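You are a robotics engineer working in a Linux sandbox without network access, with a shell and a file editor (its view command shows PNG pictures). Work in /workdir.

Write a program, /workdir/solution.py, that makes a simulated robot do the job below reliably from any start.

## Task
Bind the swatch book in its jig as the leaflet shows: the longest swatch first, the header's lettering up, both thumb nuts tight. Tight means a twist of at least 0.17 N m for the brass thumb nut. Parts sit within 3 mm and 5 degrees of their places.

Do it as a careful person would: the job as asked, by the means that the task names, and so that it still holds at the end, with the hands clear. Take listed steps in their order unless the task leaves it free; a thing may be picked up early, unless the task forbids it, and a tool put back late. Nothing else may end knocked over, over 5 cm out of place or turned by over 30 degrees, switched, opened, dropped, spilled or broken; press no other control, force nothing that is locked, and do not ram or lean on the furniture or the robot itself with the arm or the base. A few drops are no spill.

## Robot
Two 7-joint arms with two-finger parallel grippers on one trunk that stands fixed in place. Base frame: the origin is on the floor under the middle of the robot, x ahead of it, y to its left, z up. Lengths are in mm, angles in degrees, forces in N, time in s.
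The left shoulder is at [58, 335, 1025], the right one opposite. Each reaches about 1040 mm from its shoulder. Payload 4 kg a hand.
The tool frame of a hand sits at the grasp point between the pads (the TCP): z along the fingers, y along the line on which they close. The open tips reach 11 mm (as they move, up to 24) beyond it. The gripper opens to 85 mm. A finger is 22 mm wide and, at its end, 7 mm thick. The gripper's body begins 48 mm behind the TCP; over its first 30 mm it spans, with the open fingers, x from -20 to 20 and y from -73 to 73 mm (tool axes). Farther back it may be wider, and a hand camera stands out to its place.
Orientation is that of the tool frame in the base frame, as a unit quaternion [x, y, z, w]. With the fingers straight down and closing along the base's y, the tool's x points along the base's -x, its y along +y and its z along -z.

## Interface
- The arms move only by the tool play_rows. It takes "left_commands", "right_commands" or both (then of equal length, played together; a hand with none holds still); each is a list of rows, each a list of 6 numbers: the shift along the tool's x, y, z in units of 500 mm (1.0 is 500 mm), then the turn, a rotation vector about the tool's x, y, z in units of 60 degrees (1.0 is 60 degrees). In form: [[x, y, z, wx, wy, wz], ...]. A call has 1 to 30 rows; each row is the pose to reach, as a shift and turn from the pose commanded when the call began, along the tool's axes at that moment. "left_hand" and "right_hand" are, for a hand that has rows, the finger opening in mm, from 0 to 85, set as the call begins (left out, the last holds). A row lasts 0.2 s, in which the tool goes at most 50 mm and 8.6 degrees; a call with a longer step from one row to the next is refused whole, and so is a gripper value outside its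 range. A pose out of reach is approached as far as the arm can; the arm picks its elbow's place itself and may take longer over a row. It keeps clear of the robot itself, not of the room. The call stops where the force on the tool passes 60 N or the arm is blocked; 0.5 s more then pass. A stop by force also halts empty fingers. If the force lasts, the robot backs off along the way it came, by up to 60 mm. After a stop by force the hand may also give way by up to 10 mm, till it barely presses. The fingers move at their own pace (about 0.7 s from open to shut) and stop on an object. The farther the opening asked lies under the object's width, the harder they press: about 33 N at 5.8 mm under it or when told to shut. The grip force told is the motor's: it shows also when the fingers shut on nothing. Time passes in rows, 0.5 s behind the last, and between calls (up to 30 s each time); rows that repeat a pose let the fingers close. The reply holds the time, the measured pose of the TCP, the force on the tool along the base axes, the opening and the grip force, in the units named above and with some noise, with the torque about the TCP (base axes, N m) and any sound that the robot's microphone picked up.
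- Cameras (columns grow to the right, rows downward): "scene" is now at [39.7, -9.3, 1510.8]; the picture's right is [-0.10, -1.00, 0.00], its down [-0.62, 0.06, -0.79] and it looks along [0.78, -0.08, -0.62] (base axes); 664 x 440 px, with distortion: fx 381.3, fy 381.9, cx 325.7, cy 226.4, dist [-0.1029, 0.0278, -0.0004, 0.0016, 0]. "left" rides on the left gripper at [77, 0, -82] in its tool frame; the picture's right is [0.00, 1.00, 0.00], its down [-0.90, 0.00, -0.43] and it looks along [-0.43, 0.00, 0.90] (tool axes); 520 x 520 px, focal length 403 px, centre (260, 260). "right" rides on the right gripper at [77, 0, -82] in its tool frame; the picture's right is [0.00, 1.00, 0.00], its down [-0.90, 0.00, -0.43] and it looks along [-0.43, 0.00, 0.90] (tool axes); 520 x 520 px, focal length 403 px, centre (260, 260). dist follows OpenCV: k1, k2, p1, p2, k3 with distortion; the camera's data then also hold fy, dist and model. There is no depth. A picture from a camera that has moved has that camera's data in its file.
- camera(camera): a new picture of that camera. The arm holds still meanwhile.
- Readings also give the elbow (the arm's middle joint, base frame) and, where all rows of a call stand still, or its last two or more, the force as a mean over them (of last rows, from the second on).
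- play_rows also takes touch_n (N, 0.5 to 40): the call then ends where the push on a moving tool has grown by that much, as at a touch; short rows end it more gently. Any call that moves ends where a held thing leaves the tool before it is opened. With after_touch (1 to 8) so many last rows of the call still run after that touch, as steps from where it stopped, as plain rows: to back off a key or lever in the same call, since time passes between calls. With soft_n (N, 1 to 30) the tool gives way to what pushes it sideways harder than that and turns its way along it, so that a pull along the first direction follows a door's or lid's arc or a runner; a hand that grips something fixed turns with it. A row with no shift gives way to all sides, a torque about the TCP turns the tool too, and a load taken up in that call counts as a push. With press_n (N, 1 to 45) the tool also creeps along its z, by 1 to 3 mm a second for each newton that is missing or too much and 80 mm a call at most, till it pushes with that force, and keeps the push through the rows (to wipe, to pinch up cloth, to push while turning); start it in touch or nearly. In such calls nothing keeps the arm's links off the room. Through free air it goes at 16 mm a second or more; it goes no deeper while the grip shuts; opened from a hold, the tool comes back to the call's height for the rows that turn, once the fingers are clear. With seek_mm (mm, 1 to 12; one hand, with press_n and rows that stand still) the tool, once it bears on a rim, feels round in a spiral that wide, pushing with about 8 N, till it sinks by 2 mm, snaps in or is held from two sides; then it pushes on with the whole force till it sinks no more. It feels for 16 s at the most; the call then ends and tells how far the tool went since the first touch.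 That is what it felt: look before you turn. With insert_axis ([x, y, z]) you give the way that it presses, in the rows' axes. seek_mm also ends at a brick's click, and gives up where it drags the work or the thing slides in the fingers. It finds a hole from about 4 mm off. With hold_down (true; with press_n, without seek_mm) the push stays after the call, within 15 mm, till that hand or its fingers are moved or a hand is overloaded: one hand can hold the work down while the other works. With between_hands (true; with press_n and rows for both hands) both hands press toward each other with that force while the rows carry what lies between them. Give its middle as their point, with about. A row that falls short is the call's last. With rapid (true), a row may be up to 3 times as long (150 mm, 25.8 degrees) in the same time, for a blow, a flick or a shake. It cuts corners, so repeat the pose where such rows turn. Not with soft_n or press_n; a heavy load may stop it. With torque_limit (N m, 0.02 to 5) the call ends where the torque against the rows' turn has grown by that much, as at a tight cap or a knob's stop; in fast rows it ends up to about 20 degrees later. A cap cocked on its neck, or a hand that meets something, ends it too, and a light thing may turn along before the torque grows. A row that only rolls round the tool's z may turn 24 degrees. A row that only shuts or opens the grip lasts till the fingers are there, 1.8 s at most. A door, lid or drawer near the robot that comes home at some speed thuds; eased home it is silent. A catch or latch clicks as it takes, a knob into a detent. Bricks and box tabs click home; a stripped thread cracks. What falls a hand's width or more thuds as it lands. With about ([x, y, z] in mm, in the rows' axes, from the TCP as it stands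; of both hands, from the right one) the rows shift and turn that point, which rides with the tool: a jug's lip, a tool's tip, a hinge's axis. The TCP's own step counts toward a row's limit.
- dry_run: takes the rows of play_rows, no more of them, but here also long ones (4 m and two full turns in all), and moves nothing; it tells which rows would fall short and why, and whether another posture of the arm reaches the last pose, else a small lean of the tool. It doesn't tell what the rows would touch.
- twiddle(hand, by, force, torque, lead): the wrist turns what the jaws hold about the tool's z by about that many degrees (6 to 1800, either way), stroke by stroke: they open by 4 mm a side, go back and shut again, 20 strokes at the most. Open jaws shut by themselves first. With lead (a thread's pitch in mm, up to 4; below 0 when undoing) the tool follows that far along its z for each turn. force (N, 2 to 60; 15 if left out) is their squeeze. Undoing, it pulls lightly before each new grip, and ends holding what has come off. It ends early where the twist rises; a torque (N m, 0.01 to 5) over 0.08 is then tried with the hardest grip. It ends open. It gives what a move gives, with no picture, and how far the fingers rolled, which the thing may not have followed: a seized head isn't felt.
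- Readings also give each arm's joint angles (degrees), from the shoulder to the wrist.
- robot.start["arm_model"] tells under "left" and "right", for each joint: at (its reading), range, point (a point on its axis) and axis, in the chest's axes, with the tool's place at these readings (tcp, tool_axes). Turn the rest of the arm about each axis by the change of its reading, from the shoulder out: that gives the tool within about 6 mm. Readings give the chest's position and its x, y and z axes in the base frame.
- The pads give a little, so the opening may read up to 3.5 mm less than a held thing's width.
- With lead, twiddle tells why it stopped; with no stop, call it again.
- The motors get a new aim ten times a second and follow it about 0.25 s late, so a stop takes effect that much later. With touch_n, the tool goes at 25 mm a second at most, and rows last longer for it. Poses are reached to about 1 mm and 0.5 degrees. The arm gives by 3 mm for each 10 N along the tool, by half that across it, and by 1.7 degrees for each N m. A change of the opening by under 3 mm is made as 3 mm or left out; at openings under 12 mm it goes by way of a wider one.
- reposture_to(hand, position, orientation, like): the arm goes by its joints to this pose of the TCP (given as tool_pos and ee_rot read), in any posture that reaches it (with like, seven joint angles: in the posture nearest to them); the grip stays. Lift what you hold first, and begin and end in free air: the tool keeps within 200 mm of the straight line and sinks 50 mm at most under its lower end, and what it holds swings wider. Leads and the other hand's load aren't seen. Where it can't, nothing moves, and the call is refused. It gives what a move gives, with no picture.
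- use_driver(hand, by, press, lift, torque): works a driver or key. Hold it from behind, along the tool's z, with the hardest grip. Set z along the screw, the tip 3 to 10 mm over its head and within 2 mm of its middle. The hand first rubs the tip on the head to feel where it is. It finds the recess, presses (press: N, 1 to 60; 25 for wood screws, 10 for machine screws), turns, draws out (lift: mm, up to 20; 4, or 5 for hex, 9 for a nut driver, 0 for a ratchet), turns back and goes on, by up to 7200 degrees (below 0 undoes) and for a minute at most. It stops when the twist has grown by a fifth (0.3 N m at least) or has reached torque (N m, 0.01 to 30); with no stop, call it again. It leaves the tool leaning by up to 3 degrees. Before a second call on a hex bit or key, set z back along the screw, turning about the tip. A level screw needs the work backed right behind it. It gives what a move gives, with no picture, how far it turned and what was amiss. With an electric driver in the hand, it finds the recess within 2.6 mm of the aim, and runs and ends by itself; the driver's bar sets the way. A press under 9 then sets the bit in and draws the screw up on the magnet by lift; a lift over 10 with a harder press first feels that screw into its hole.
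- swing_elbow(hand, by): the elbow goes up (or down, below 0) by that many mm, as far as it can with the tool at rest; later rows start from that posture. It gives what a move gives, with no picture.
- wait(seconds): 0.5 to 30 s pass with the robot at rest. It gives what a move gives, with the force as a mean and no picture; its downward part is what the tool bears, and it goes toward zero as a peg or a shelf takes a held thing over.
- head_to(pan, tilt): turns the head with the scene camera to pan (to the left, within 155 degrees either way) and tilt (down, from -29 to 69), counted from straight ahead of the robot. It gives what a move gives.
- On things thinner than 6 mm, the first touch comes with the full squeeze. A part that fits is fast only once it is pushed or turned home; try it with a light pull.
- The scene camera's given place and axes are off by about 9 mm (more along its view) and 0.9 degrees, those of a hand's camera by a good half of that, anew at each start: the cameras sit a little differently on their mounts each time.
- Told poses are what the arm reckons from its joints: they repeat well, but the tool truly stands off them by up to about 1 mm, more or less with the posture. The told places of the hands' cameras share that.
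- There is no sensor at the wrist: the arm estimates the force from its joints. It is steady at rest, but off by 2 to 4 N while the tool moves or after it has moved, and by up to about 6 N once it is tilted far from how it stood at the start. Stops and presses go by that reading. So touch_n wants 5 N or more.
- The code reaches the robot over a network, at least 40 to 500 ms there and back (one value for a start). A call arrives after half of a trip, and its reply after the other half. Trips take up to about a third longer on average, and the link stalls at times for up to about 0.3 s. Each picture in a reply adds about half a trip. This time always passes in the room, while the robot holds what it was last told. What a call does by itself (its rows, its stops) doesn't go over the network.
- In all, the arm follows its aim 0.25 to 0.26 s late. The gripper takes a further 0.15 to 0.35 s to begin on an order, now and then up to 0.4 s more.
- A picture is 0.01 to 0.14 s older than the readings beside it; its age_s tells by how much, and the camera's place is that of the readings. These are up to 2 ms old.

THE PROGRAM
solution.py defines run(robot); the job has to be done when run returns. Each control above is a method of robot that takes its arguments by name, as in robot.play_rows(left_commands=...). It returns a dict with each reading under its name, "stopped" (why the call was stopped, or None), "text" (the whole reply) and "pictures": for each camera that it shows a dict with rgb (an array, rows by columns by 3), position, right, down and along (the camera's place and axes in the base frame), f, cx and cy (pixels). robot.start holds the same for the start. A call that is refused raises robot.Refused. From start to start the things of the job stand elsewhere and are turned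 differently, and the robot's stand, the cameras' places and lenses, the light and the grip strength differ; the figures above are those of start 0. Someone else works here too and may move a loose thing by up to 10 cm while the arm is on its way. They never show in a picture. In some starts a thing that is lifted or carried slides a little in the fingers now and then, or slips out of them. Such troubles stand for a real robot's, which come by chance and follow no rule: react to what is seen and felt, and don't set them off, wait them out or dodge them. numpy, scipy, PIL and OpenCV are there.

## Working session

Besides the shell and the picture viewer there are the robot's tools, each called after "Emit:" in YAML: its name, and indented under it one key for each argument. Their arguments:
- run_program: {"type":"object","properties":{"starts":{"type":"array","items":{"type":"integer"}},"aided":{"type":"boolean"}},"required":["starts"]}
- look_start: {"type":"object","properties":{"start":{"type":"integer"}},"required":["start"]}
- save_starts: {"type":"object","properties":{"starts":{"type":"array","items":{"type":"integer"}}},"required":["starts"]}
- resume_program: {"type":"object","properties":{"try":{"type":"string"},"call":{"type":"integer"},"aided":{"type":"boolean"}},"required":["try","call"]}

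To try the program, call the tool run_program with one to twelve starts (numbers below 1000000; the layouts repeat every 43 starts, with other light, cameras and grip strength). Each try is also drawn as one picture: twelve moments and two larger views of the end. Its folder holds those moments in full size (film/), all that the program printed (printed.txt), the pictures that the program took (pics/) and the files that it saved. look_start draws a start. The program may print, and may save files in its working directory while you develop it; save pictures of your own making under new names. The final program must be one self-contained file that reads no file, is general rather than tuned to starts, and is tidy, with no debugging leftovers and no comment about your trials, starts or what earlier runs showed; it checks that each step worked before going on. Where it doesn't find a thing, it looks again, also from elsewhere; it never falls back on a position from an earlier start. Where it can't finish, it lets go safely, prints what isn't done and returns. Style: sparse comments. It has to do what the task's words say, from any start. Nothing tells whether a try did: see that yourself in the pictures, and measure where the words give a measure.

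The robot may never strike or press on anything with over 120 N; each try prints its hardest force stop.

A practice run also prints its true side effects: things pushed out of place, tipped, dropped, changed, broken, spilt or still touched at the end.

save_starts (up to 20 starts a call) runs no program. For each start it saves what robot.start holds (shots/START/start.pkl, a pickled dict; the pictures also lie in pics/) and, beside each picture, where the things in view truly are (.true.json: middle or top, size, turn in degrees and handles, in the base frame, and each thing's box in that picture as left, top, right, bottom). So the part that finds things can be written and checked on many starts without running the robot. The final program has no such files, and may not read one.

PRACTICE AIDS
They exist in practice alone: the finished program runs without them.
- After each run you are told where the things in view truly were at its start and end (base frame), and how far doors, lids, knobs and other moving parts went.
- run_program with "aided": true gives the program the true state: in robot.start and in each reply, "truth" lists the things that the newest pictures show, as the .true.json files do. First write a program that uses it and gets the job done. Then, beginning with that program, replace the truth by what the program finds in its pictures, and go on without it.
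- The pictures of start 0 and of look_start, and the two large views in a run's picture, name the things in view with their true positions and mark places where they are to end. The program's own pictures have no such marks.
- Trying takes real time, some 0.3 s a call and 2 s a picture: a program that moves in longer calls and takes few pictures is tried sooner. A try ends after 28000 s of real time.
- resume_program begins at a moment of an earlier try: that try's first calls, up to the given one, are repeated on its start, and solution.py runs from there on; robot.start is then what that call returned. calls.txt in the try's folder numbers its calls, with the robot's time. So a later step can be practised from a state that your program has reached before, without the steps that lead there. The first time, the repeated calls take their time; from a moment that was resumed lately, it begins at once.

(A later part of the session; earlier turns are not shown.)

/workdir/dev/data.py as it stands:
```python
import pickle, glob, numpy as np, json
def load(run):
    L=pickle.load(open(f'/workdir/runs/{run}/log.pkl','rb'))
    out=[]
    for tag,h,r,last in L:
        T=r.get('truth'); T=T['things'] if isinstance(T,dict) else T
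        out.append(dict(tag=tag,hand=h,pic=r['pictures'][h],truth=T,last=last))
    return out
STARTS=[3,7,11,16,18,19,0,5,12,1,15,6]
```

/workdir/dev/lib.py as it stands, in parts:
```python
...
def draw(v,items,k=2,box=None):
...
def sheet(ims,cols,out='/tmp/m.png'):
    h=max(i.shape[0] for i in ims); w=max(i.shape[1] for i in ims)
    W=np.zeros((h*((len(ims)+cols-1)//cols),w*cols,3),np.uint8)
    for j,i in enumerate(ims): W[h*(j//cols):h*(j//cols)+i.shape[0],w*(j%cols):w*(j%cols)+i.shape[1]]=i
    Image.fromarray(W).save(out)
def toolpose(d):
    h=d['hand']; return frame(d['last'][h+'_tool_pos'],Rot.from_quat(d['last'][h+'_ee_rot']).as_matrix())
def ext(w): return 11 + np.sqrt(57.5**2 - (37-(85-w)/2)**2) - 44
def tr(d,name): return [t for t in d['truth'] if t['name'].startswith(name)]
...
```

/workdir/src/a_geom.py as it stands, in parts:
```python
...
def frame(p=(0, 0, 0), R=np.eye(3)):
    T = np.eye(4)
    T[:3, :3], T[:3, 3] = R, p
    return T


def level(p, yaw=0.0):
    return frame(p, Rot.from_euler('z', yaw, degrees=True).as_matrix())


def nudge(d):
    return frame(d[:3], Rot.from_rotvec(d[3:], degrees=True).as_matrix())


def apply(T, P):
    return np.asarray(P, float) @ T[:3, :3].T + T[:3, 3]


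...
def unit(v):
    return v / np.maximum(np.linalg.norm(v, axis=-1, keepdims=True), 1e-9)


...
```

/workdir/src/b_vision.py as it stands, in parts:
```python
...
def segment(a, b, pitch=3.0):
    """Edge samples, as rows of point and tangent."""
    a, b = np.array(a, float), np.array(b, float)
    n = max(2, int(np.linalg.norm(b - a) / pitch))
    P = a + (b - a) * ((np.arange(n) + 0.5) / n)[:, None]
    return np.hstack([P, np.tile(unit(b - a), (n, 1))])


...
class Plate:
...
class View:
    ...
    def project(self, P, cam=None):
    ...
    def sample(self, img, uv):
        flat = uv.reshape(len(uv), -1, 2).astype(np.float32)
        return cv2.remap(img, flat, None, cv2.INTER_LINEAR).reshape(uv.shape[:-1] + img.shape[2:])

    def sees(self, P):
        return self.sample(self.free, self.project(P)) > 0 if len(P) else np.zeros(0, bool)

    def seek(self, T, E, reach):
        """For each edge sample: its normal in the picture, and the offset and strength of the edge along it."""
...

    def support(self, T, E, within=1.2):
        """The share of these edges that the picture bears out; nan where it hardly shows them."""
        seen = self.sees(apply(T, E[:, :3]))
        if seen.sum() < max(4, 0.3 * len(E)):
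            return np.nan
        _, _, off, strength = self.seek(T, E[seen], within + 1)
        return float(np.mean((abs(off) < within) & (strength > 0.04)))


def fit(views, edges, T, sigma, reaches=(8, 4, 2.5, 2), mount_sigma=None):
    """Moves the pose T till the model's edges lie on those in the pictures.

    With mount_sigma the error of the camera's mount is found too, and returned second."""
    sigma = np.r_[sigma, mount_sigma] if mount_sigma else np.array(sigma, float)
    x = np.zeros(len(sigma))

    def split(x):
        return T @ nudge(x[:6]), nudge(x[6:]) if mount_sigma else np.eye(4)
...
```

```bash
cd /workdir; python - <<'E'
s=open('src/b_vision.py').read()
s=s[:s.index('def fit(')]+'''def solve(terms, sigma, reaches):
    """Finds the numbers x that lay model edges on those in the pictures.

    A term is a view, its model's edges as a function of the eye, and the model's pose as a function of x."""
    sigma = np.array(sigma, float)
    x = np.zeros(len(sigma))
    for reach in reaches:
        found = []
        for v, edges, place in terms:
            T = place(x)
            E = edges(apply(inv(T), v.cam[:3, 3]))
            E = E[v.sees(apply(T, E[:, :3]))]
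            if len(E):
                uv, n, off, strength = v.seek(T, E, reach)
                found.append((v, place, E[:, :3], n, np.sum(uv * n, 1) + off, np.clip(strength / 0.1, 0, 1) ** 2))
        if not found:
            break

        def misfit(x):
            return np.concatenate([np.sum(v.project(apply(place(x), P)) * n, 1) - d for v, place, P, n, d, _ in found])

        weight = np.concatenate([f[-1] for f in found])
        r = misfit(x)
        J = np.stack([(misfit(x + 0.01 * e) - r) / 0.01 for e in np.eye(len(x))], 1)
        step = np.zeros(len(x))
        for width in (1.0, 0.6, 0.4, 0.3, 0.25, 0.25):
            w = weight / (1 + ((r + J @ step) / (width * reach)) ** 2) ** 2
            step = -np.linalg.solve(J.T * w @ J + np.diag(sigma ** -2.0), J.T * w @ r + x / sigma ** 2)
        x = x + step
    return x


def fit(views, edges, T, sigma, reaches=(8, 4, 2.5, 2)):
    return T @ nudge(solve([(v, edges, lambda x: T @ nudge(x)) for v in views], sigma, reaches))
'''
open('src/b_vision.py','w').write(s)
E
cat > dev/t2.py <<'E'
from lib import *
import pickle,time
M0=pickle.load(open('mounts.pkl','rb'))
def fing(w,g,only=None):
    hx,dz,tout,trub,dw,L=g
    z=ext(w)+dz; y=w/2+dw; E=[]
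    for s in (1,-1):
        F=[segment([hx,s*(y+tout),z-L+2],[hx,s*(y+tout),z-6],1.5),segment([hx,s*(y+trub),z-L+2],[hx,s*(y+trub),z-6],1.5),
           segment([-hx,s*y,z-L+2],[-hx,s*y,z-6],1.5),segment([-6,s*y,z],[6,s*y,z],1.),segment([hx,s*(y+2),z-L],[hx,s*(y+6),z-L],1.)]
        E+=F if only is None else [F[only]]
    return np.vstack(E)
if __name__=='__main__':
  g=[11,0,7,1.3,0,37.5]
  ims=[]
  for s in (3,7):
    D=load(f'007_start{s}')
    for h in ('left',):
        for d in [d for d in D if d['tag']=='cal' and d['hand']==h][:3]:
            v=View(d['pic'],M0[s,h]); w=d['last'][h+'_width']
            ims.append(draw(v,[(toolpose(d),fing(w,g),(0,255,0))],3)[290*3:,0:260*3])
  sheet(ims,3)
E
cd dev; python t2.py
```

```text
(no output)
```

View /tmp/m.png

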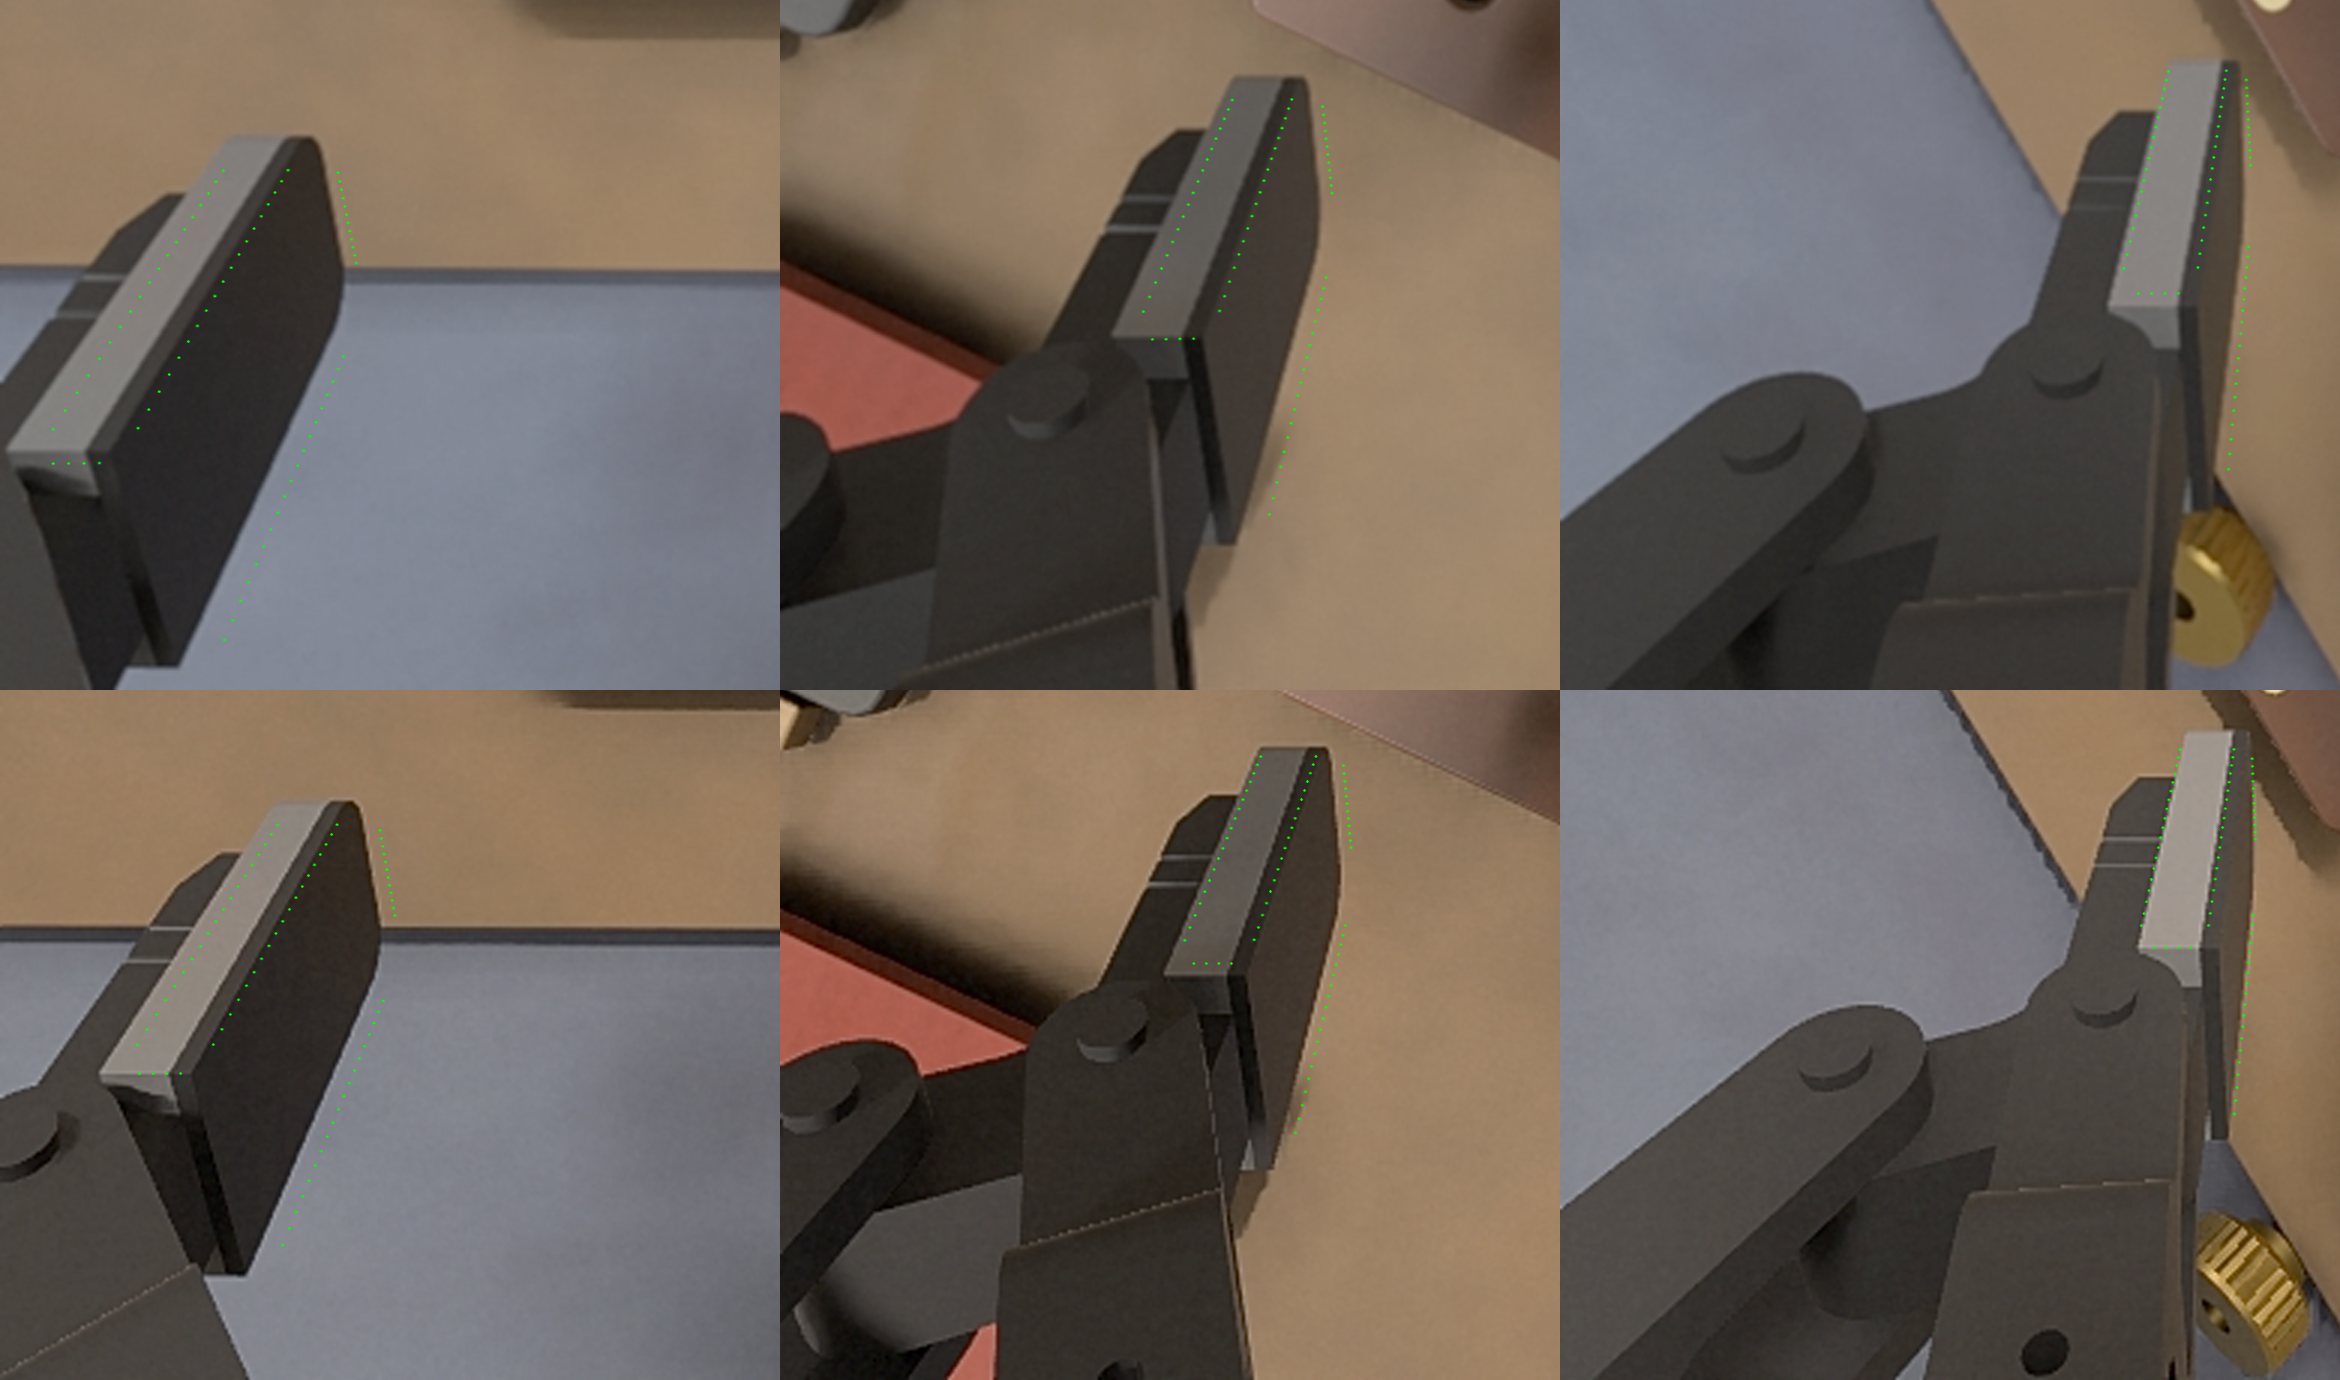

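```bash
cd /workdir/dev; cat > t3.py <<'E'
from lib import *
import pickle,time
M0=pickle.load(open('mounts.pkl','rb'))
from t2 import fing
g=np.array([11,0,7.3,1.3,.3,37.5])
DD={s:[d for d in load(f'007_start{s}') if d['tag']=='cal'] for s in STARTS}
for it,gs in enumerate((.01,.5,.5,.01)):
  G=[];res=[]
  for s in STARTS:
    for h,name,P in (('left','walnut',Plate('h',91,9,eyelets=False)),('right','cream',Plate('c',190))):
        C=[d for d in DD[s] if d['hand']==h]
        c=np.array(tr(C[0],name)[0]['centre'])
        T0=level([c[0],c[1],769],90) if h=='left' else level([c[0]+95-45.5,c[1],766],0)
        terms=[]
        for i,d in enumerate(C):
            v=View(d['pic'],M0[s,h]); w=d['last'][h+'_width']; tool=toolpose(d)
            def sh(x,v=v): return v.cam@inv(v.cam@nudge(x[6:12]))
            terms.append((v,P.edges,lambda x,sh=sh,i=i: sh(x)@frame(x[18+3*i:21+3*i])@T0@nudge(x[:6])))
            for k in range(5):
              for sg in (1,-1):
                E=fing(w,g,k); E=E[E[:,1]*sg>0]
                def pl(x,sh=sh,k=k,sg=sg,tool=tool):
                    hx,dz,tout,trub,dw,L=x[12:18]
                    return sh(x)@tool@frame([[hx,sg*(dw+tout),0],[hx,sg*(dw+trub),0],[-hx,sg*dw,0],[0,sg*dw,dz],[hx,0,dz-L]][k])
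                terms.append((v,lambda e,E=E:E,pl))
        x=solve(terms,[3,3,3,.2,.2,2,3,3,3,1,1,1,.01]+[gs]*5+[.04]*12,(8,5,3,2,2) if it==0 else (4,3,2,2))
        M0[s,h]=M0[s,h]@nudge(x[6:12]); G.append(x[12:18]); res.append(x[:6])
        if it==3:
            sup=[np.nanmean([t[0].support(t[2](x),t[1](None),.6) for j,t in enumerate(terms) if j%11 and (j%11-1)//2==k]) for k in range(5)]
            print(s,h,x[:6],np.array(sup))
  g=g+np.median(G,0); print('g',g,np.std(G,0),'res',np.mean(res,0),np.std(res,0))
pickle.dump(M0,open('mounts2.pkl','wb'))
E
time python t3.py
```

```text
g [11.   0.   7.3  1.3  0.3 37.5] [0. 0. 0. 0. 0. 0.] res [ 0.11  0.08 -0.21  0.02  0.03 -0.09] [0.64 0.8  1.01 0.04 0.12 0.54]
g [11.    0.    6.65  1.4   0.1  37.65] [0.   0.48 0.23 0.19 0.29 0.38] res [ 0.1   0.05 -0.22  0.03 -0.01 -0.07] [0.61 0.8  0.81 0.04 0.12 0.58]
g [11.    0.03  6.55  1.36  0.09 37.78] [0.   0.45 0.23 0.25 0.27 0.25] res [ 0.11  0.05 -0.2   0.02 -0.04 -0.02] [0.59 0.79 0.77 0.04 0.15 0.7 ]
3 left [-0.46 -0.52 -1.03  0.05  0.04  0.03] [0.59 0.57 0.7  0.28 0.25]
3 right [ 0.38  0.28 -0.6  -0.01 -0.36  0.43] [0.62 0.5  0.41 0.31 0.38]
7 left [ 0.83 -0.21 -1.11  0.02  0.06  1.59] [0.57 0.39 0.43 0.17 0.28]
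7 right [ 0.33  0.59  0.6   0.05 -0.16  0.59] [0.69 0.49 0.67 0.6  0.17]
11 left [-0.45  1.33 -0.36  0.03  0.01 -1.4 ] [0.49 0.45 0.38 0.15 0.17]
11 right [-0.31 -1.92 -0.21 -0.04 -0.15 -0.57] [0.48 0.5  0.6  0.46 0.21]
16 left [ 0.67 -0.16  0.46  0.04 -0.02 -0.35] [0.2  0.59 0.01 0.05 0.56]
16 right [ 0.53 -0.25 -0.09  0.03 -0.1   0.05] [0.57 0.62 0.62 0.55 0.12]
18 left [-0.72 -0.38 -0.83  0.03  0.07  0.08] [0.5  0.57 0.6  0.34 0.17]
18 right [ 0.28 -0.21  0.13 -0.03 -0.26 -0.03] [0.5  0.5  0.47 0.35 0.08]
19 left [ 0.61 -0.75 -0.84  0.04  0.05  0.98] [0.53 0.41 0.3  0.17 0.  ]
19 right [ 0.16  1.03  0.3   0.04 -0.1   0.35] [0.47 0.53 0.58 0.24 0.46]
0 left [-1.22  1.37 -1.22  0.03  0.02 -0.88] [0.55 0.53 0.33 0.23 0.33]
0 right [-0.01 -0.18  0.01 -0.08  0.01  0.11] [0.66 0.79 0.89 0.83 0.33]
5 left [ 0.93  0.16 -1.18 -0.02  0.06  1.33] [0.68 0.47 0.36 0.25 0.38]
5 right [-0.45  0.05 -0.32  0.04  0.08  0.15] [0.43 0.49 0.48 0.18 0.19]
12 left [-0.92  0.19  0.02  0.07  0.06 -0.45] [0.49 0.61 0.53 0.62 0.12]
12 right [ 0.19  0.13  0.62 -0.04 -0.41  0.08] [0.38 0.42 0.34 0.54 0.17]
1 left [ 0.65  1.52 -2.72 -0.    0.03  0.5 ] [0.59 0.61 0.53 0.44 0.2 ]
1 right [-0.16 -0.12  0.57  0.03  0.07 -0.45] [0.53 0.5  0.38 0.29 0.33]
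15 left [-0.74 -0.42 -1.03  0.01  0.11  0.41] [0.46 0.43 0.41 0.25 0.25]
15 right [ 0.59 -0.25 -0.12 -0.04 -0.17  0.39] [0.63 0.63 0.72 0.35 0.17]
6 left [ 0.56  1.55 -1.37  0.08  0.03 -2.18] [0.02 0.42 0.01 0.2  0.25]
6 right [ 0.9  -1.07  2.01  0.   -0.12 -0.82] [0.6  0.59 0.55 0.3  0.21]
g [11.    0.03  6.55  1.36  0.09 37.78] [0. 0. 0. 0. 0. 0.] res [ 0.09  0.07 -0.35  0.01 -0.05 -0.  ] [0.61 0.82 0.92 0.04 0.14 0.8 ]
real	0m31.468s
user	0m46.455s
sys	0m0.754s
```

```bash
cd /workdir/dev; cat > t4.py <<'E'
from lib import *
import pickle,time
M0=pickle.load(open('mounts2.pkl','rb'))
from t2 import fing
g=np.array([11,0,6.55,1.36,.1,37.7])
ims=[]
for s,h in ((6,'left'),(7,'left'),(12,'right')):
    D=load(f'007_start{s}')
    for d in [d for d in D if d['tag']=='cal' and d['hand']==h][:3:2]:
        v=View(d['pic'],M0[s,h]); w=d['last'][h+'_width']; print(w)
        ims.append(draw(v,[(toolpose(d),fing(w,g),(0,255,0))],2)[290*2:])
sheet(ims,2)
E
time python t4.py
```

```text
85.1
20.5
85.2
20.4
85.2
20.4
real	0m2.768s
user	0m2.800s
sys	0m0.156s
```

View /tmp/m.png

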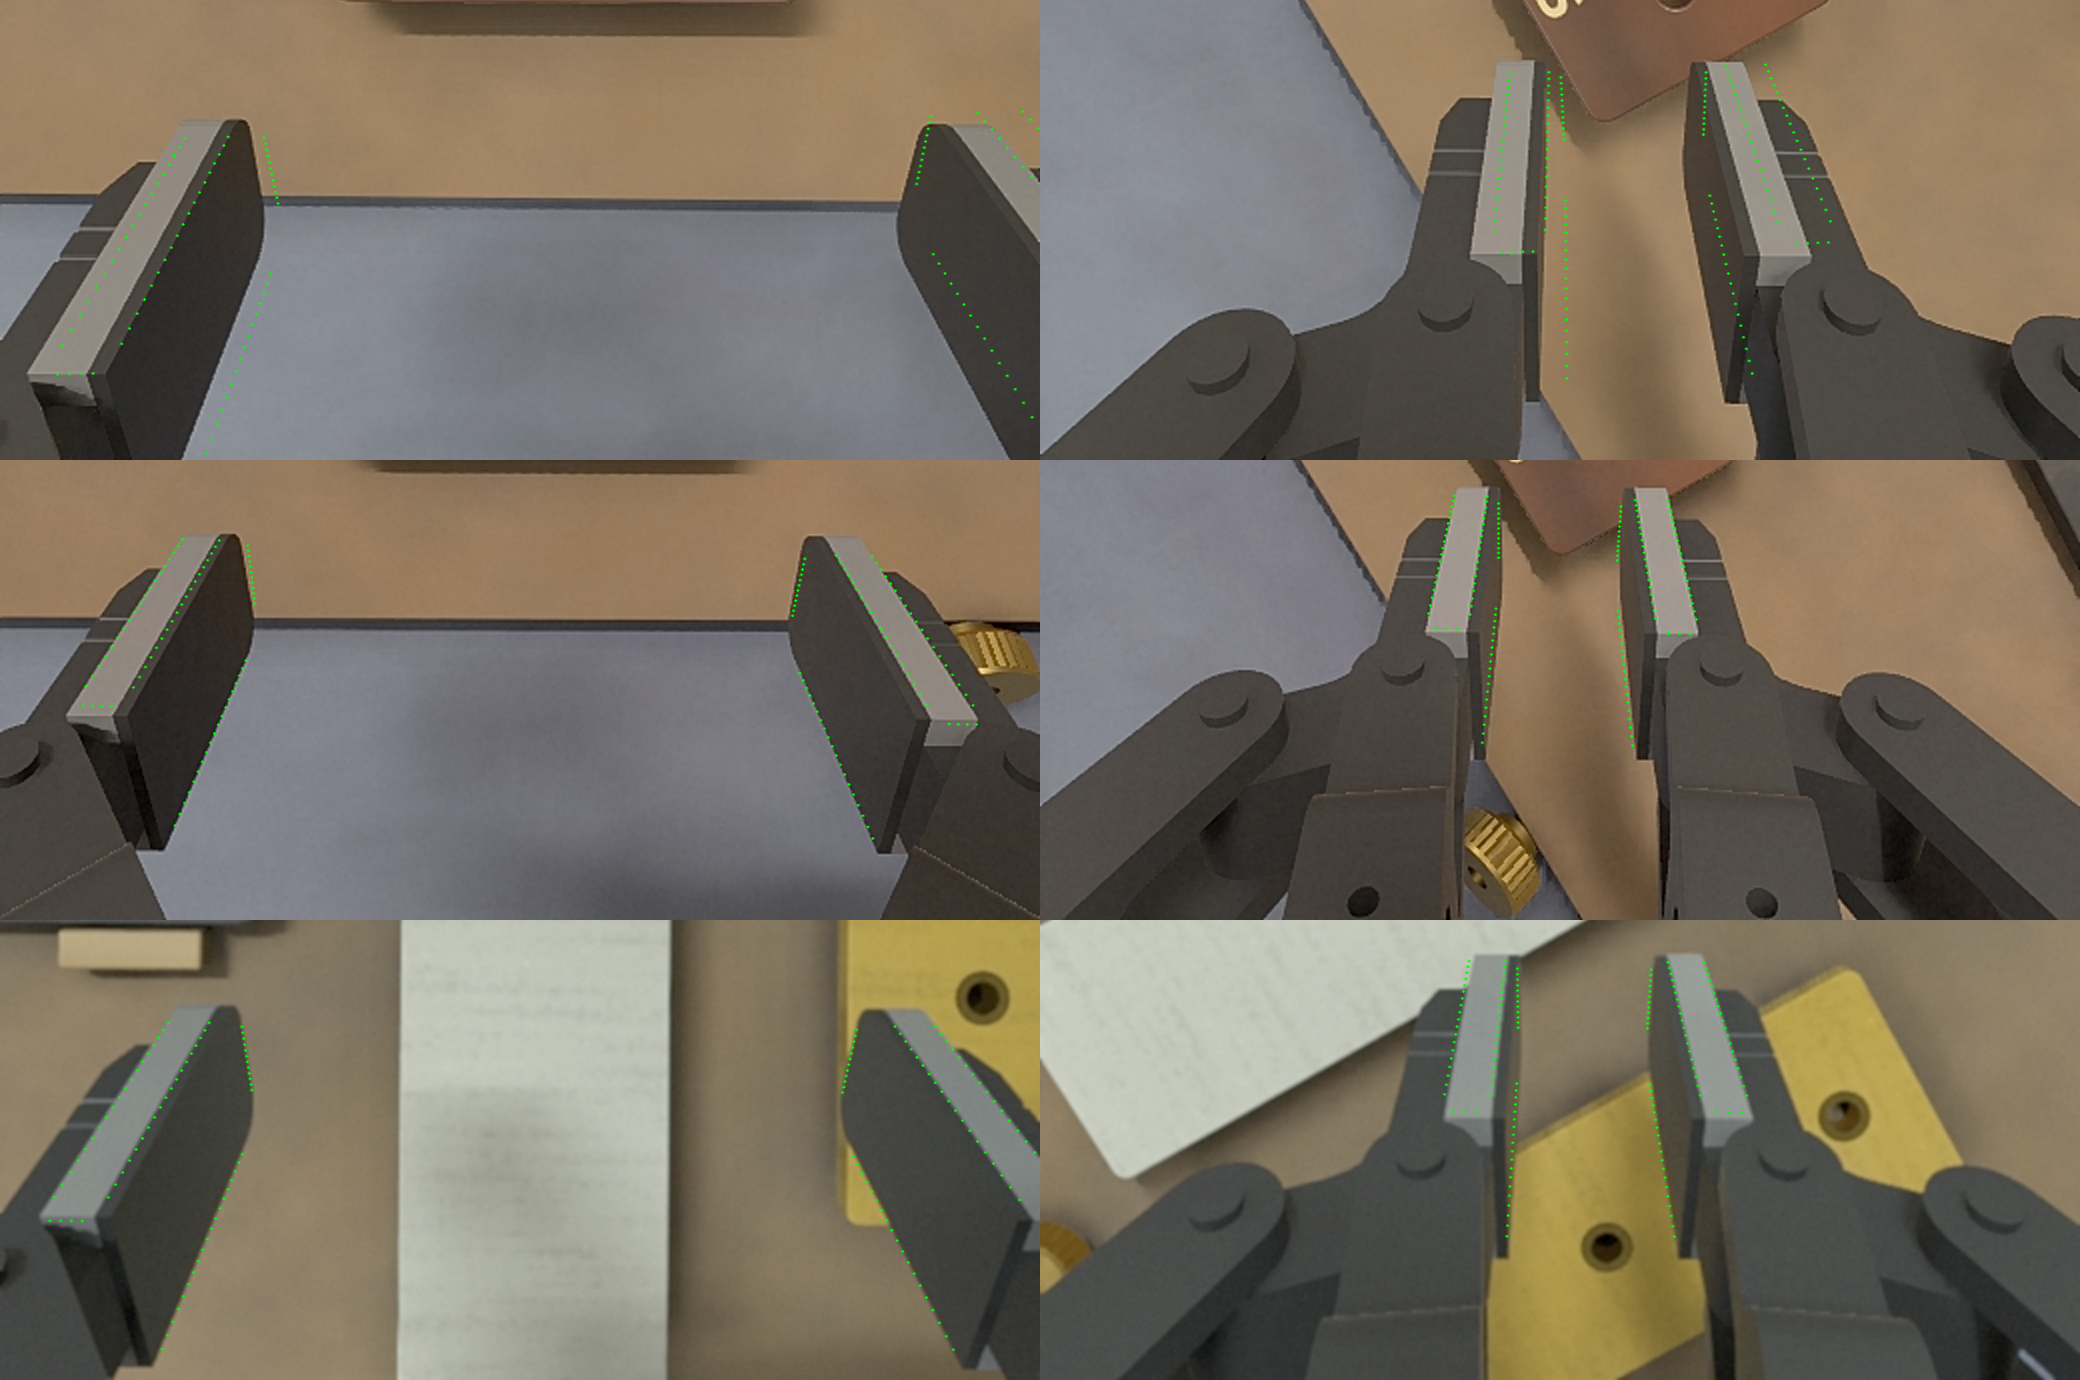

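```bash
cd /workdir; python - <<'E'
s=open('src/b_vision.py').read()
s=s.replace('''    def support(self''','''    def match(self, T, E, shifts, blur=1.0):
        """How well the edges meet the picture's, for each of many shifts of the model."""
        P = apply(T, E[:, :3])
        t = unit(self.project(apply(T, E[:, :3] + 0.1 * E[:, 3:])) - self.project(P))
        n = 1.5 * blur * t[:, ::-1] * [1, -1]
        tone = cv2.GaussianBlur(self.tone, (0, 0), blur)
        uv = self.project(P + shifts[:, None])
        step = np.linalg.norm(self.sample(tone, uv + n) - self.sample(tone, uv - n), axis=2)
        return np.sum(step / (step + 0.25) * self.sample(self.free, uv), 1)

    def support(self''')
s+='''

def grid(*axes):
    return np.array(list(itertools.product(*axes)), float)


def span(half, step):
    return np.arange(-half, half + 1e-6, step)
'''
open('src/b_vision.py','w').write(s)
E
cd dev; cat > t5.py <<'E'
from lib import *
import pickle,time
from t2 import fing
g=np.array([11,0,6.55,1.36,.1,37.7])
DD={s:[d for d in load(f'007_start{s}') if d['tag']=='cal'] for s in STARTS}
M0={}
for s in STARTS:
    for h in ('left','right'):
        C=[d for d in DD[s] if d['hand']==h]; t0=time.time()
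        G=grid(span(14,1),span(14,1),span(20,2)); sc=0
        for d in C[:3]:
            v=View(d['pic']); sc=sc+v.match(toolpose(d),fing(d['last'][h+'_width'],g)[::3],-G@v.cam[:3,:3].T,2.)
        M0[s,h]=frame(G[np.argmax(sc)])
for it,gs in enumerate((.01,.5,.5,.5)):
  G=[];W=[]
  for s in STARTS:
    for h in ('left','right'):
        C=[d for d in DD[s] if d['hand']==h]
        terms=[]
        for i,d in enumerate(C):
            v=View(d['pic'],M0[s,h]); w=d['last'][h+'_width']; tool=toolpose(d)
            def sh(x,v=v): return v.cam@inv(v.cam@nudge(x[:6]))
            for k in range(5):
              for sg in (1,-1):
                E=fing(w,g,k); E=E[E[:,1]*sg>0]
                def pl(x,sh=sh,k=k,sg=sg,tool=tool,i=i):
                    hx,dz,tout,trub,dw,L=x[6:12]; dw=dw+x[12+i]; dz=x[16+i]
                    return sh(x)@tool@frame([[hx,sg*(dw+tout),0],[hx,sg*(dw+trub),0],[-hx,sg*dw,0],[0,sg*dw,dz],[hx,0,dz-L]][k])
                terms.append((v,lambda e,E=E:E,pl))
        x=solve(terms,[3,3,3,1,1,1,.01]+[gs]*5+[.01,.3,.3,.1,.01,.3,.3,.1],(6,4,3,2,2) if it==0 else (3,2,2))
        M0[s,h]=M0[s,h]@nudge(x[:6]); G.append(x[6:12]); W.append(x[12:])
        if it==3:
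            sup=[np.nanmean([t[0].support(t[2](x),t[1](None),.6) for j,t in enumerate(terms) if (j%10)//2==k]) for k in range(5)]
            M=M0[s,h]; print(s,h,M[:3,3],Rot.from_matrix(M[:3,:3]).as_rotvec(degrees=True),np.array(sup))
  g=g+np.median(G,0); print('g',g,np.std(G,0),'W',np.mean(W,0),np.std(W,0))
print(np.mean([np.r_[M[:3,3],Rot.from_matrix(M[:3,:3]).as_rotvec(degrees=True)] for M in M0.values()],0))
pickle.dump(M0,open('mounts2.pkl','wb'))
E
time python t5.py
```

```text
g [11.    0.    6.55  1.36  0.1  37.7 ] [0. 0. 0. 0. 0. 0.] W [ 0.   -0.2   0.11 -0.02 -0.    0.04 -0.03  0.  ] [0.   0.51 0.3  0.12 0.   0.24 0.21 0.03]
g [11.    0.    6.56  1.42  0.17 37.67] [0.   0.   0.14 0.12 0.19 0.23] W [ 0.   -0.01 -0.02 -0.   -0.    0.01 -0.03  0.  ] [0.   0.34 0.21 0.18 0.   0.16 0.16 0.02]
g [11.    0.    6.56  1.43  0.19 37.68] [0.   0.   0.12 0.11 0.16 0.23] W [-0.    0.03 -0.04  0.01 -0.   -0.01 -0.02  0.  ] [0.   0.37 0.23 0.18 0.   0.17 0.16 0.02]
3 left [-0.03  2.3   1.08] [ 0.47 -0.3  -0.55] [0.88 0.88 0.88 0.75 0.34]
3 right [ 1.43  9.96 -2.32] [ 0.39 -0.17 -0.27] [0.72 0.76 0.74 0.72 0.84]
7 left [ -0.32   1.79 -10.14] [ 0.24  0.19 -0.32] [0.63 0.66 0.56 0.55 0.53]
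7 right [ 2.75  5.99 -0.86] [ 0.32  0.31 -0.1 ] [0.8  0.75 0.76 0.67 0.5 ]
11 left [ 5.17 -1.66  0.21] [ 0.03 -0.17  0.5 ] [0.75 0.8  0.74 0.54 0.5 ]
11 right [ 4.08 -0.45  3.42] [-0.21 -0.11 -0.34] [0.82 0.88 0.74 0.55 0.17]
16 left [ 0.15  0.92 -2.4 ] [-0.21  0.06 -0.4 ] [0.57 0.75 0.59 0.48 0.62]
16 right [-1.15  2.27  0.49] [0.09 0.12 0.1 ] [0.86 0.8  0.87 0.64 0.33]
18 left [ 0.68  5.4  -0.01] [-0.28 -0.48  0.26] [0.75 0.76 0.83 0.55 0.67]
18 right [-3.   -3.75 -7.8 ] [-0.    0.15  0.1 ] [0.72 0.75 0.71 0.6  0.54]
19 left [-0.37  4.05  1.98] [-0.18  0.32 -1.01] [0.66 0.53 0.53 0.28 0.36]
19 right [-2.79 -5.05  6.75] [-0.15  0.    0.04] [0.83 0.62 0.54 0.51 0.46]
0 left [ 1.92 -1.3  -6.23] [ 0.29 -0.65  0.35] [0.64 0.68 0.47 0.33 0.33]
0 right [-0.73  2.87  2.64] [ 0.01 -0.15 -0.4 ] [0.85 0.88 0.91 0.75 0.33]
5 left [0.36 0.83 3.07] [ 0.15  0.22 -0.85] [0.63 0.6  0.66 0.62 0.33]
5 right [0.36 2.71 9.29] [-0.06  0.25 -0.82] [0.79 0.86 0.61 0.34 0.31]
12 left [ 1.31 -3.01 -9.27] [-0.13  0.37  0.55] [0.74 0.69 0.51 0.48 0.31]
12 right [-6.09  3.82  2.34] [ 0.63  0.56 -0.73] [0.82 0.82 0.72 0.44 0.17]
1 left [-6.43  1.37 -6.03] [ 0.14  1.13 -0.55] [0.84 0.76 0.67 0.54 0.25]
1 right [-0.73  3.33  0.14] [-0.03 -0.25 -0.16] [0.64 0.62 0.62 0.51 0.4 ]
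15 left [-1.5  -1.67  3.91] [ 0.48 -0.17 -0.1 ] [0.87 0.84 0.76 0.51 0.31]
15 right [ 0.42 -3.11  1.96] [-0.8   0.59 -1.13] [0.68 0.72 0.7  0.74 0.67]
6 left [-5.45 -0.8   8.98] [ 0.43 -0.71  0.52] [0.58 0.67 0.5  0.36 0.46]
6 right [ 1.9  -0.88  0.44] [ 0.51 -0.03 -0.36] [0.75 0.88 0.76 0.68 0.5 ]
g [11.    0.    6.63  1.44  0.21 37.72] [0.   0.   0.11 0.11 0.16 0.19] W [-0.    0.06 -0.04  0.    0.   -0.02 -0.03  0.01] [0.   0.41 0.23 0.18 0.   0.19 0.14 0.02]
[-0.34  1.08  0.07  0.09  0.04 -0.24]
real	0m23.433s
user	0m23.491s
sys	0m1.247s
```

```bash
cd /workdir/dev; cat >> lib.py <<'E'
import pickle,functools
@functools.cache
def seat(s,h):
    S=pickle.load(open(f'/workdir/shots/{s}/start.pkl','rb'))
    return inv(frame(S[h+'_tool_pos'],Rot.from_quat(S[h+'_ee_rot']).as_matrix()))@View(S['pictures'][h]).told
def vec(M): return np.r_[M[:3,3],Rot.from_matrix(M[:3,:3]).as_rotvec(degrees=True)]
E
python - <<'E'
from lib import *
N=frame([77,0,-82],np.array([[0,1,0],[-.9027,0,-.4303],[-.4303,0,.9027]]).T)
for s in STARTS[:3]:
    D=load(f'007_start{s}')
    for h in ('left','right'):
        print(s,h,vec(inv(N)@seat(s,h)))
        X=np.array([vec(inv(N)@inv(toolpose(d))@View(d['pic']).told) for d in D if d['hand']==h]); print('    ',X.mean(0),X.std(0))
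E
```

```text
3 left [-0.8   0.42  0.75  0.   -0.    0.03]
     [ 0.26 -0.69  0.12 -0.04 -0.01 -0.01] [0.48 0.38 0.18 0.05 0.04 0.07]
3 right [-0.1  -2.85  0.41  0.01  0.02  0.09]
     [ 0.16 -3.73  0.24 -0.   -0.04  0.03] [0.45 0.11 0.18 0.04 0.05 0.08]
7 left [ 0.7   0.41  0.53  0.   -0.02  0.11]
     [-0.5  -0.49  0.12 -0.01 -0.06  0.1 ] [0.33 0.33 0.26 0.04 0.06 0.05]
7 right [ 0.31 -0.05  0.47 -0.01  0.02  0.02]
     [-0.39  0.1   0.45  0.03 -0.02  0.05] [0.23 0.32 0.2  0.05 0.06 0.05]
11 left [-0.7  -0.63 -0.3   0.04 -0.04  0.09]
     [ 0.57  0.17  0.25 -0.02  0.03  0.05] [0.37 0.58 0.23 0.05 0.05 0.06]
11 right [-0.7   0.18  0.31  0.03 -0.1   0.02]
     [ 0.56 -0.05  0.17  0.01  0.02  0.07] [0.42 0.38 0.13 0.06 0.07 0.06]
```

```bash
cd /workdir/dev; python - <<'E'
from lib import *
for s in STARTS[:6]:
    D=load(f'007_start{s}')
    S=pickle.load(open(f'/workdir/shots/{s}/start.pkl','rb'))
    for h in ('left','right'):
        L=[(toolpose(d),View(d['pic']).told) for d in D if d['hand']==h]
        L.append((frame(S[h+'_tool_pos'],Rot.from_quat(S[h+'_ee_rot']).as_matrix()),View(S['pictures'][h]).told))
        A=np.vstack([np.hstack([T[:3,:3],np.eye(3)]) for T,C in L]); b=np.concatenate([C[:3,3]-T[:3,3] for T,C in L])
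        x=np.linalg.lstsq(A,b,rcond=None)[0]; r=(A@x-b).reshape(-1,3)
        print(s,h,x,r.std(0),abs(r).max(0),r[-1])
E
```

```text
3 left [ 76.95  -0.03 -81.16   0.52  -0.59   0.59] [0.21 0.21 0.16] [0.46 0.47 0.31] [-0.14  0.18  0.25]
3 right [ 79.92   0.03 -80.53   0.59  -0.1   -0.19] [0.16 0.21 0.14] [0.28 0.4  0.32] [ 0.06  0.03 -0.07]
7 left [ 76.92   0.05 -81.47   0.53   0.6    0.35] [0.13 0.09 0.24] [0.29 0.17 0.47] [ 0.01 -0.05  0.11]
7 right [ 76.69  -0.08 -80.95  -0.24   0.41   0.67] [0.14 0.14 0.15] [0.29 0.29 0.27] [-0.09  0.02  0.07]
11 left [ 76.98  -0.   -81.47  -0.72  -0.58   0.31] [0.19 0.2  0.23] [0.45 0.45 0.39] [-0.    0.12 -0.22]
11 right [ 76.86   0.02 -81.65   0.13  -0.64   0.19] [0.22 0.37 0.12] [0.42 0.82 0.29] [-0.03  0.09  0.04]
16 left [ 76.82  -0.09 -80.91   0.54   0.19   0.71] [0.2  0.37 0.32] [0.35 0.72 0.58] [ 0.12  0.   -0.08]
16 right [ 76.84   0.1  -81.64   0.15   0.48   0.03] [0.19 0.34 0.16] [0.31 0.78 0.44] [0.21 0.13 0.16]
18 left [ 76.95  -0.08 -80.96   0.2   -0.56   0.81] [0.13 0.13 0.16] [0.25 0.25 0.26] [-0.05 -0.04 -0.13]
18 right [ 76.94  -0.17 -81.75   0.45  -0.08  -0.17] [0.16 0.25 0.23] [0.3  0.57 0.42] [-0.08  0.06 -0.11]
19 left [ 76.87  -0.11 -81.52   0.9    0.46   0.22] [0.18 0.29 0.18] [0.41 0.54 0.42] [0.12 0.05 0.14]
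19 right [ 76.93  -0.01 -81.45  -0.03   0.47   0.28] [0.2  0.26 0.22] [0.39 0.42 0.52] [ 0.04  0.16 -0.07]
```

```bash
cd /workdir/dev; sed -i 's/v.match(toolpose(d),/v.match(v.told@inv(seat(s,h)),/; s/tool=toolpose(d)/tool=v.told@inv(seat(s,h))/' t5.py; python t5.py | tail -27; sed -i 's/toolpose(d)/v.told@inv(seat(s,h))/; s/^g=.*/g=np.array([11,0,6.6,1.4,.2,37.7])/' t4.py; python t4.py
```

```text
g [11.    0.    6.61  1.43  0.17 37.6 ] [0.   0.   0.02 0.07 0.06 0.05] W [ 0.   -0.12 -0.13 -0.02  0.    0.01 -0.03 -0.  ] [0.   0.05 0.04 0.04 0.   0.04 0.03 0.02]
3 left [1.35 0.67 0.07] [ 0.34 -0.29 -0.47] [0.98 1.   1.   1.   0.97]
3 right [ 2.18  9.23 -2.01] [ 0.38 -0.34 -0.23] [0.98 1.   0.97 0.99 0.91]
7 left [-1.17  1.28 -9.3 ] [ 0.16  0.07 -0.37] [0.99 1.   0.99 0.98 0.97]
7 right [ 2.19  5.74 -0.96] [ 0.33  0.23 -0.08] [0.99 1.   0.99 1.   0.92]
11 left [6.47 0.28 1.95] [ 0.09 -0.15  0.23] [0.99 1.   0.99 1.   1.  ]
11 right [ 4.9  -0.62  3.84] [-0.16  0.04 -0.56] [0.99 1.   0.99 0.98 0.88]
16 left [ 0.84  0.3  -0.63] [-0.   -0.03 -0.03] [0.99 1.   0.99 0.99 1.  ]
16 right [-1.18  1.89  0.35] [ 0.12 -0.32  0.22] [1.   1.   0.97 0.99 0.96]
18 left [1.45 5.06 0.01] [ 0.12 -0.13  0.23] [1.   1.   0.99 1.   1.  ]
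18 right [-2.88 -5.02 -7.92] [-0.01  0.27  0.17] [0.94 1.   0.97 0.97 0.91]
19 left [0.61 3.95 0.14] [ 0.12 -0.09 -0.23] [0.91 1.   0.99 1.   0.84]
19 right [-3.1  -5.17  5.51] [-0.23 -0.31  0.31] [0.99 1.   0.99 0.99 0.88]
0 left [ 0.25  0.02 -6.75] [ 0.37 -0.45 -0.21] [0.99 1.   0.99 0.95 0.97]
0 right [0.28 3.19 2.68] [ 0.05 -0.24 -0.26] [0.93 1.   0.97 0.97 0.88]
5 left [-0.5   0.23  3.59] [ 0.16 -0.03 -0.83] [0.99 1.   0.97 1.   0.94]
5 right [0.38 2.84 8.34] [ 0.13 -0.03 -0.32] [0.88 1.   0.98 0.96 0.88]
12 left [  2.01  -1.98 -11.29] [ 0.35  0.48 -0.04] [0.99 1.   0.99 1.   1.  ]
12 right [-4.45  2.99  1.43] [ 0.74  0.35 -0.31] [0.92 1.   0.96 0.95 0.83]
1 left [-6.55  1.69 -4.3 ] [0.13 0.93 0.11] [0.97 1.   0.99 0.95 0.97]
1 right [-1.91  3.77 -0.39] [-0.11 -0.13 -0.2 ] [1.   1.   0.99 0.98 0.91]
15 left [ 0.95 -2.51  4.35] [ 0.47 -0.4   0.22] [0.95 1.   0.98 0.97 0.94]
15 right [ 1.99 -3.03  1.16] [-0.24 -0.05 -0.67] [0.99 1.   0.98 0.97 0.83]
6 left [-8.21  0.26 11.15] [ 0.3  -0.31 -0.34] [1.   1.   0.99 0.97 1.  ]
6 right [2.49 0.37 1.01] [ 0.5   0.07 -0.48] [1.   1.   0.99 0.98 0.79]
g [11.    0.    6.61  1.44  0.17 37.6 ] [0.   0.   0.02 0.07 0.06 0.05] W [ 0.   -0.12 -0.13 -0.02  0.    0.01 -0.03 -0.  ] [0.   0.05 0.04 0.04 0.   0.04 0.03 0.02]
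[-0.07  1.06  0.08  0.17 -0.04 -0.17]
85.1
20.5
85.2
20.4
85.2
20.4
```

```bash
cd /workdir/dev; cat > t6.py <<'E'
from lib import *
M0=pickle.load(open('mounts2.pkl','rb'))
R={'left':[],'right':[]}
for s in STARTS:
    D=load(f'007_start{s}')
    for h,name,P in (('left','walnut',Plate('h',91,9,eyelets=False)),('right','cream',Plate('c',190))):
        C=[d for d in D if d['tag']=='cal' and d['hand']==h]
        c=np.array(tr(C[0],name)[0]['centre'])
        T0=level([c[0],c[1],769],90) if h=='left' else level([c[0]+95-45.5,c[1],766],0)
        X=[]
        for d in C:
            v=View(d['pic']); v.cam=toolpose(d)@seat(s,h)@M0[s,h]
            T=fit([v],P.edges,T0,[5,5,5,3,3,3],(8,5,3,2,1.5))
            X.append(vec(inv(T0)@T))
        X=np.array(X); R[h].append(X); print(s,h,X.mean(0),X.std(0))
for h in R:
    X=np.array(R[h]); print(h,'per view mean'); print(X.mean(0)); print('per view std about instance mean'); print((X-X.mean(1,keepdims=True)).std(0))
E
python t6.py
```

```text
3 left [ 0.04 -0.19 -1.64  1.2   0.59 -0.02] [0.08 0.35 0.23 0.72 0.93 0.2 ]
3 right [-0.07 -0.03  0.22  0.02 -0.09 -0.06] [0.26 0.16 0.52 0.4  0.29 0.07]
7 left [ 0.13  0.29 -2.14  1.44  0.37  0.04] [0.19 0.14 0.53 1.09 0.57 0.14]
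7 right [ 0.27 -0.23  0.45  0.03 -0.06 -0.03] [0.15 0.06 0.35 0.24 0.18 0.04]
11 left [ 0.09  0.73 -2.04  2.32 -0.01  0.03] [0.26 0.44 0.2  1.1  0.37 0.25]
11 right [-0.41 -1.01  0.16 -0.07 -0.18 -0.03] [0.4  0.24 0.09 0.4  0.13 0.04]
16 left [ 0.22  0.65 -1.82  0.63  0.33  0.09] [0.36 0.27 0.36 1.21 0.7  0.21]
16 right [ 0.44 -0.88  0.29  0.08 -0.15 -0.18] [0.25 0.13 0.13 0.16 0.2  0.03]
18 left [-0.23 -0.12 -1.54  1.37  0.3   0.12] [0.12 0.2  0.19 1.68 1.05 0.2 ]
18 right [-0.3   0.02  1.58  0.04 -0.44 -0.05] [0.41 0.16 0.12 0.05 0.21 0.02]
19 left [-0.06  0.08 -1.69  0.89  0.83 -0.01] [0.3  0.3  0.16 0.75 0.39 0.13]
19 right [-0.06 -0.09  0.69  0.05 -0.2  -0.  ] [0.18 0.14 0.18 0.27 0.13 0.06]
0 left [-0.84  0.61 -1.25  0.75  0.43 -0.22] [0.14 0.24 0.23 0.93 0.43 0.17]
0 right [-0.32  0.02  1.36  0.08 -0.33 -0.02] [0.26 0.09 0.07 0.22 0.21 0.04]
5 left [-0.01  0.51 -2.37  0.41  0.5  -0.08] [0.27 0.24 0.42 0.81 0.74 0.17]
5 right [-0.46 -0.57  1.4   0.06 -0.3  -0.05] [0.34 0.14 0.05 0.11 0.14 0.03]
12 left [ 0.26  0.07 -1.72  2.24  0.41  0.11] [0.16 0.22 0.2  0.87 0.52 0.26]
12 right [-0.78  0.46  1.15  0.06 -0.34 -0.  ] [0.2  0.09 0.17 0.07 0.23 0.04]
1 left [-0.09  1.14 -2.93  2.34  0.15 -0.26] [0.32 0.29 0.31 1.1  0.37 0.25]
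1 right [ 0.05  0.14  0.66 -0.02 -0.12  0.02] [0.41 0.36 0.38 0.22 0.15 0.01]
15 left [-0.04  0.03 -1.58  0.24  0.51  0.13] [0.19 0.16 0.25 0.99 0.22 0.18]
15 right [ 0.18 -0.64  1.68  0.08 -0.38 -0.02] [0.13 0.3  0.19 0.28 0.22 0.05]
6 left [-0.01  0.18 -1.88  1.68  0.46  0.14] [0.06 0.18 0.13 1.59 0.74 0.06]
6 right [ 1.37  0.15  1.77 -0.14 -0.34  0.26] [0.48 0.29 0.32 0.16 0.2  0.04]
left per view mean
[[-0.07  0.22 -2.05  2.08  0.48  0.03]
 [-0.28  0.21 -1.68  1.25  1.13  0.05]
 [ 0.16  0.25 -1.97  1.3   0.27  0.16]
 [-0.    0.65 -1.83  0.54 -0.26 -0.22]]
per view std about instance mean
[[0.14 0.14 0.34 0.98 0.37 0.15]
 [0.19 0.18 0.27 1.06 0.5  0.13]
 [0.16 0.2  0.19 1.13 0.34 0.11]
 [0.15 0.23 0.17 0.62 0.33 0.13]]
right per view mean
[[-0.04 -0.33  0.85  0.05 -0.07 -0.02]
 [-0.03 -0.05  0.83 -0.14 -0.1  -0.03]
 [-0.19 -0.29  1.11  0.24 -0.49  0.  ]
 [ 0.23 -0.21  1.02 -0.06 -0.3  -0.01]]
per view std about instance mean
[[0.31 0.19 0.25 0.15 0.1  0.04]
 [0.33 0.2  0.19 0.22 0.06 0.04]
 [0.2  0.15 0.29 0.18 0.13 0.04]
 [0.23 0.14 0.16 0.21 0.1  0.04]]
```

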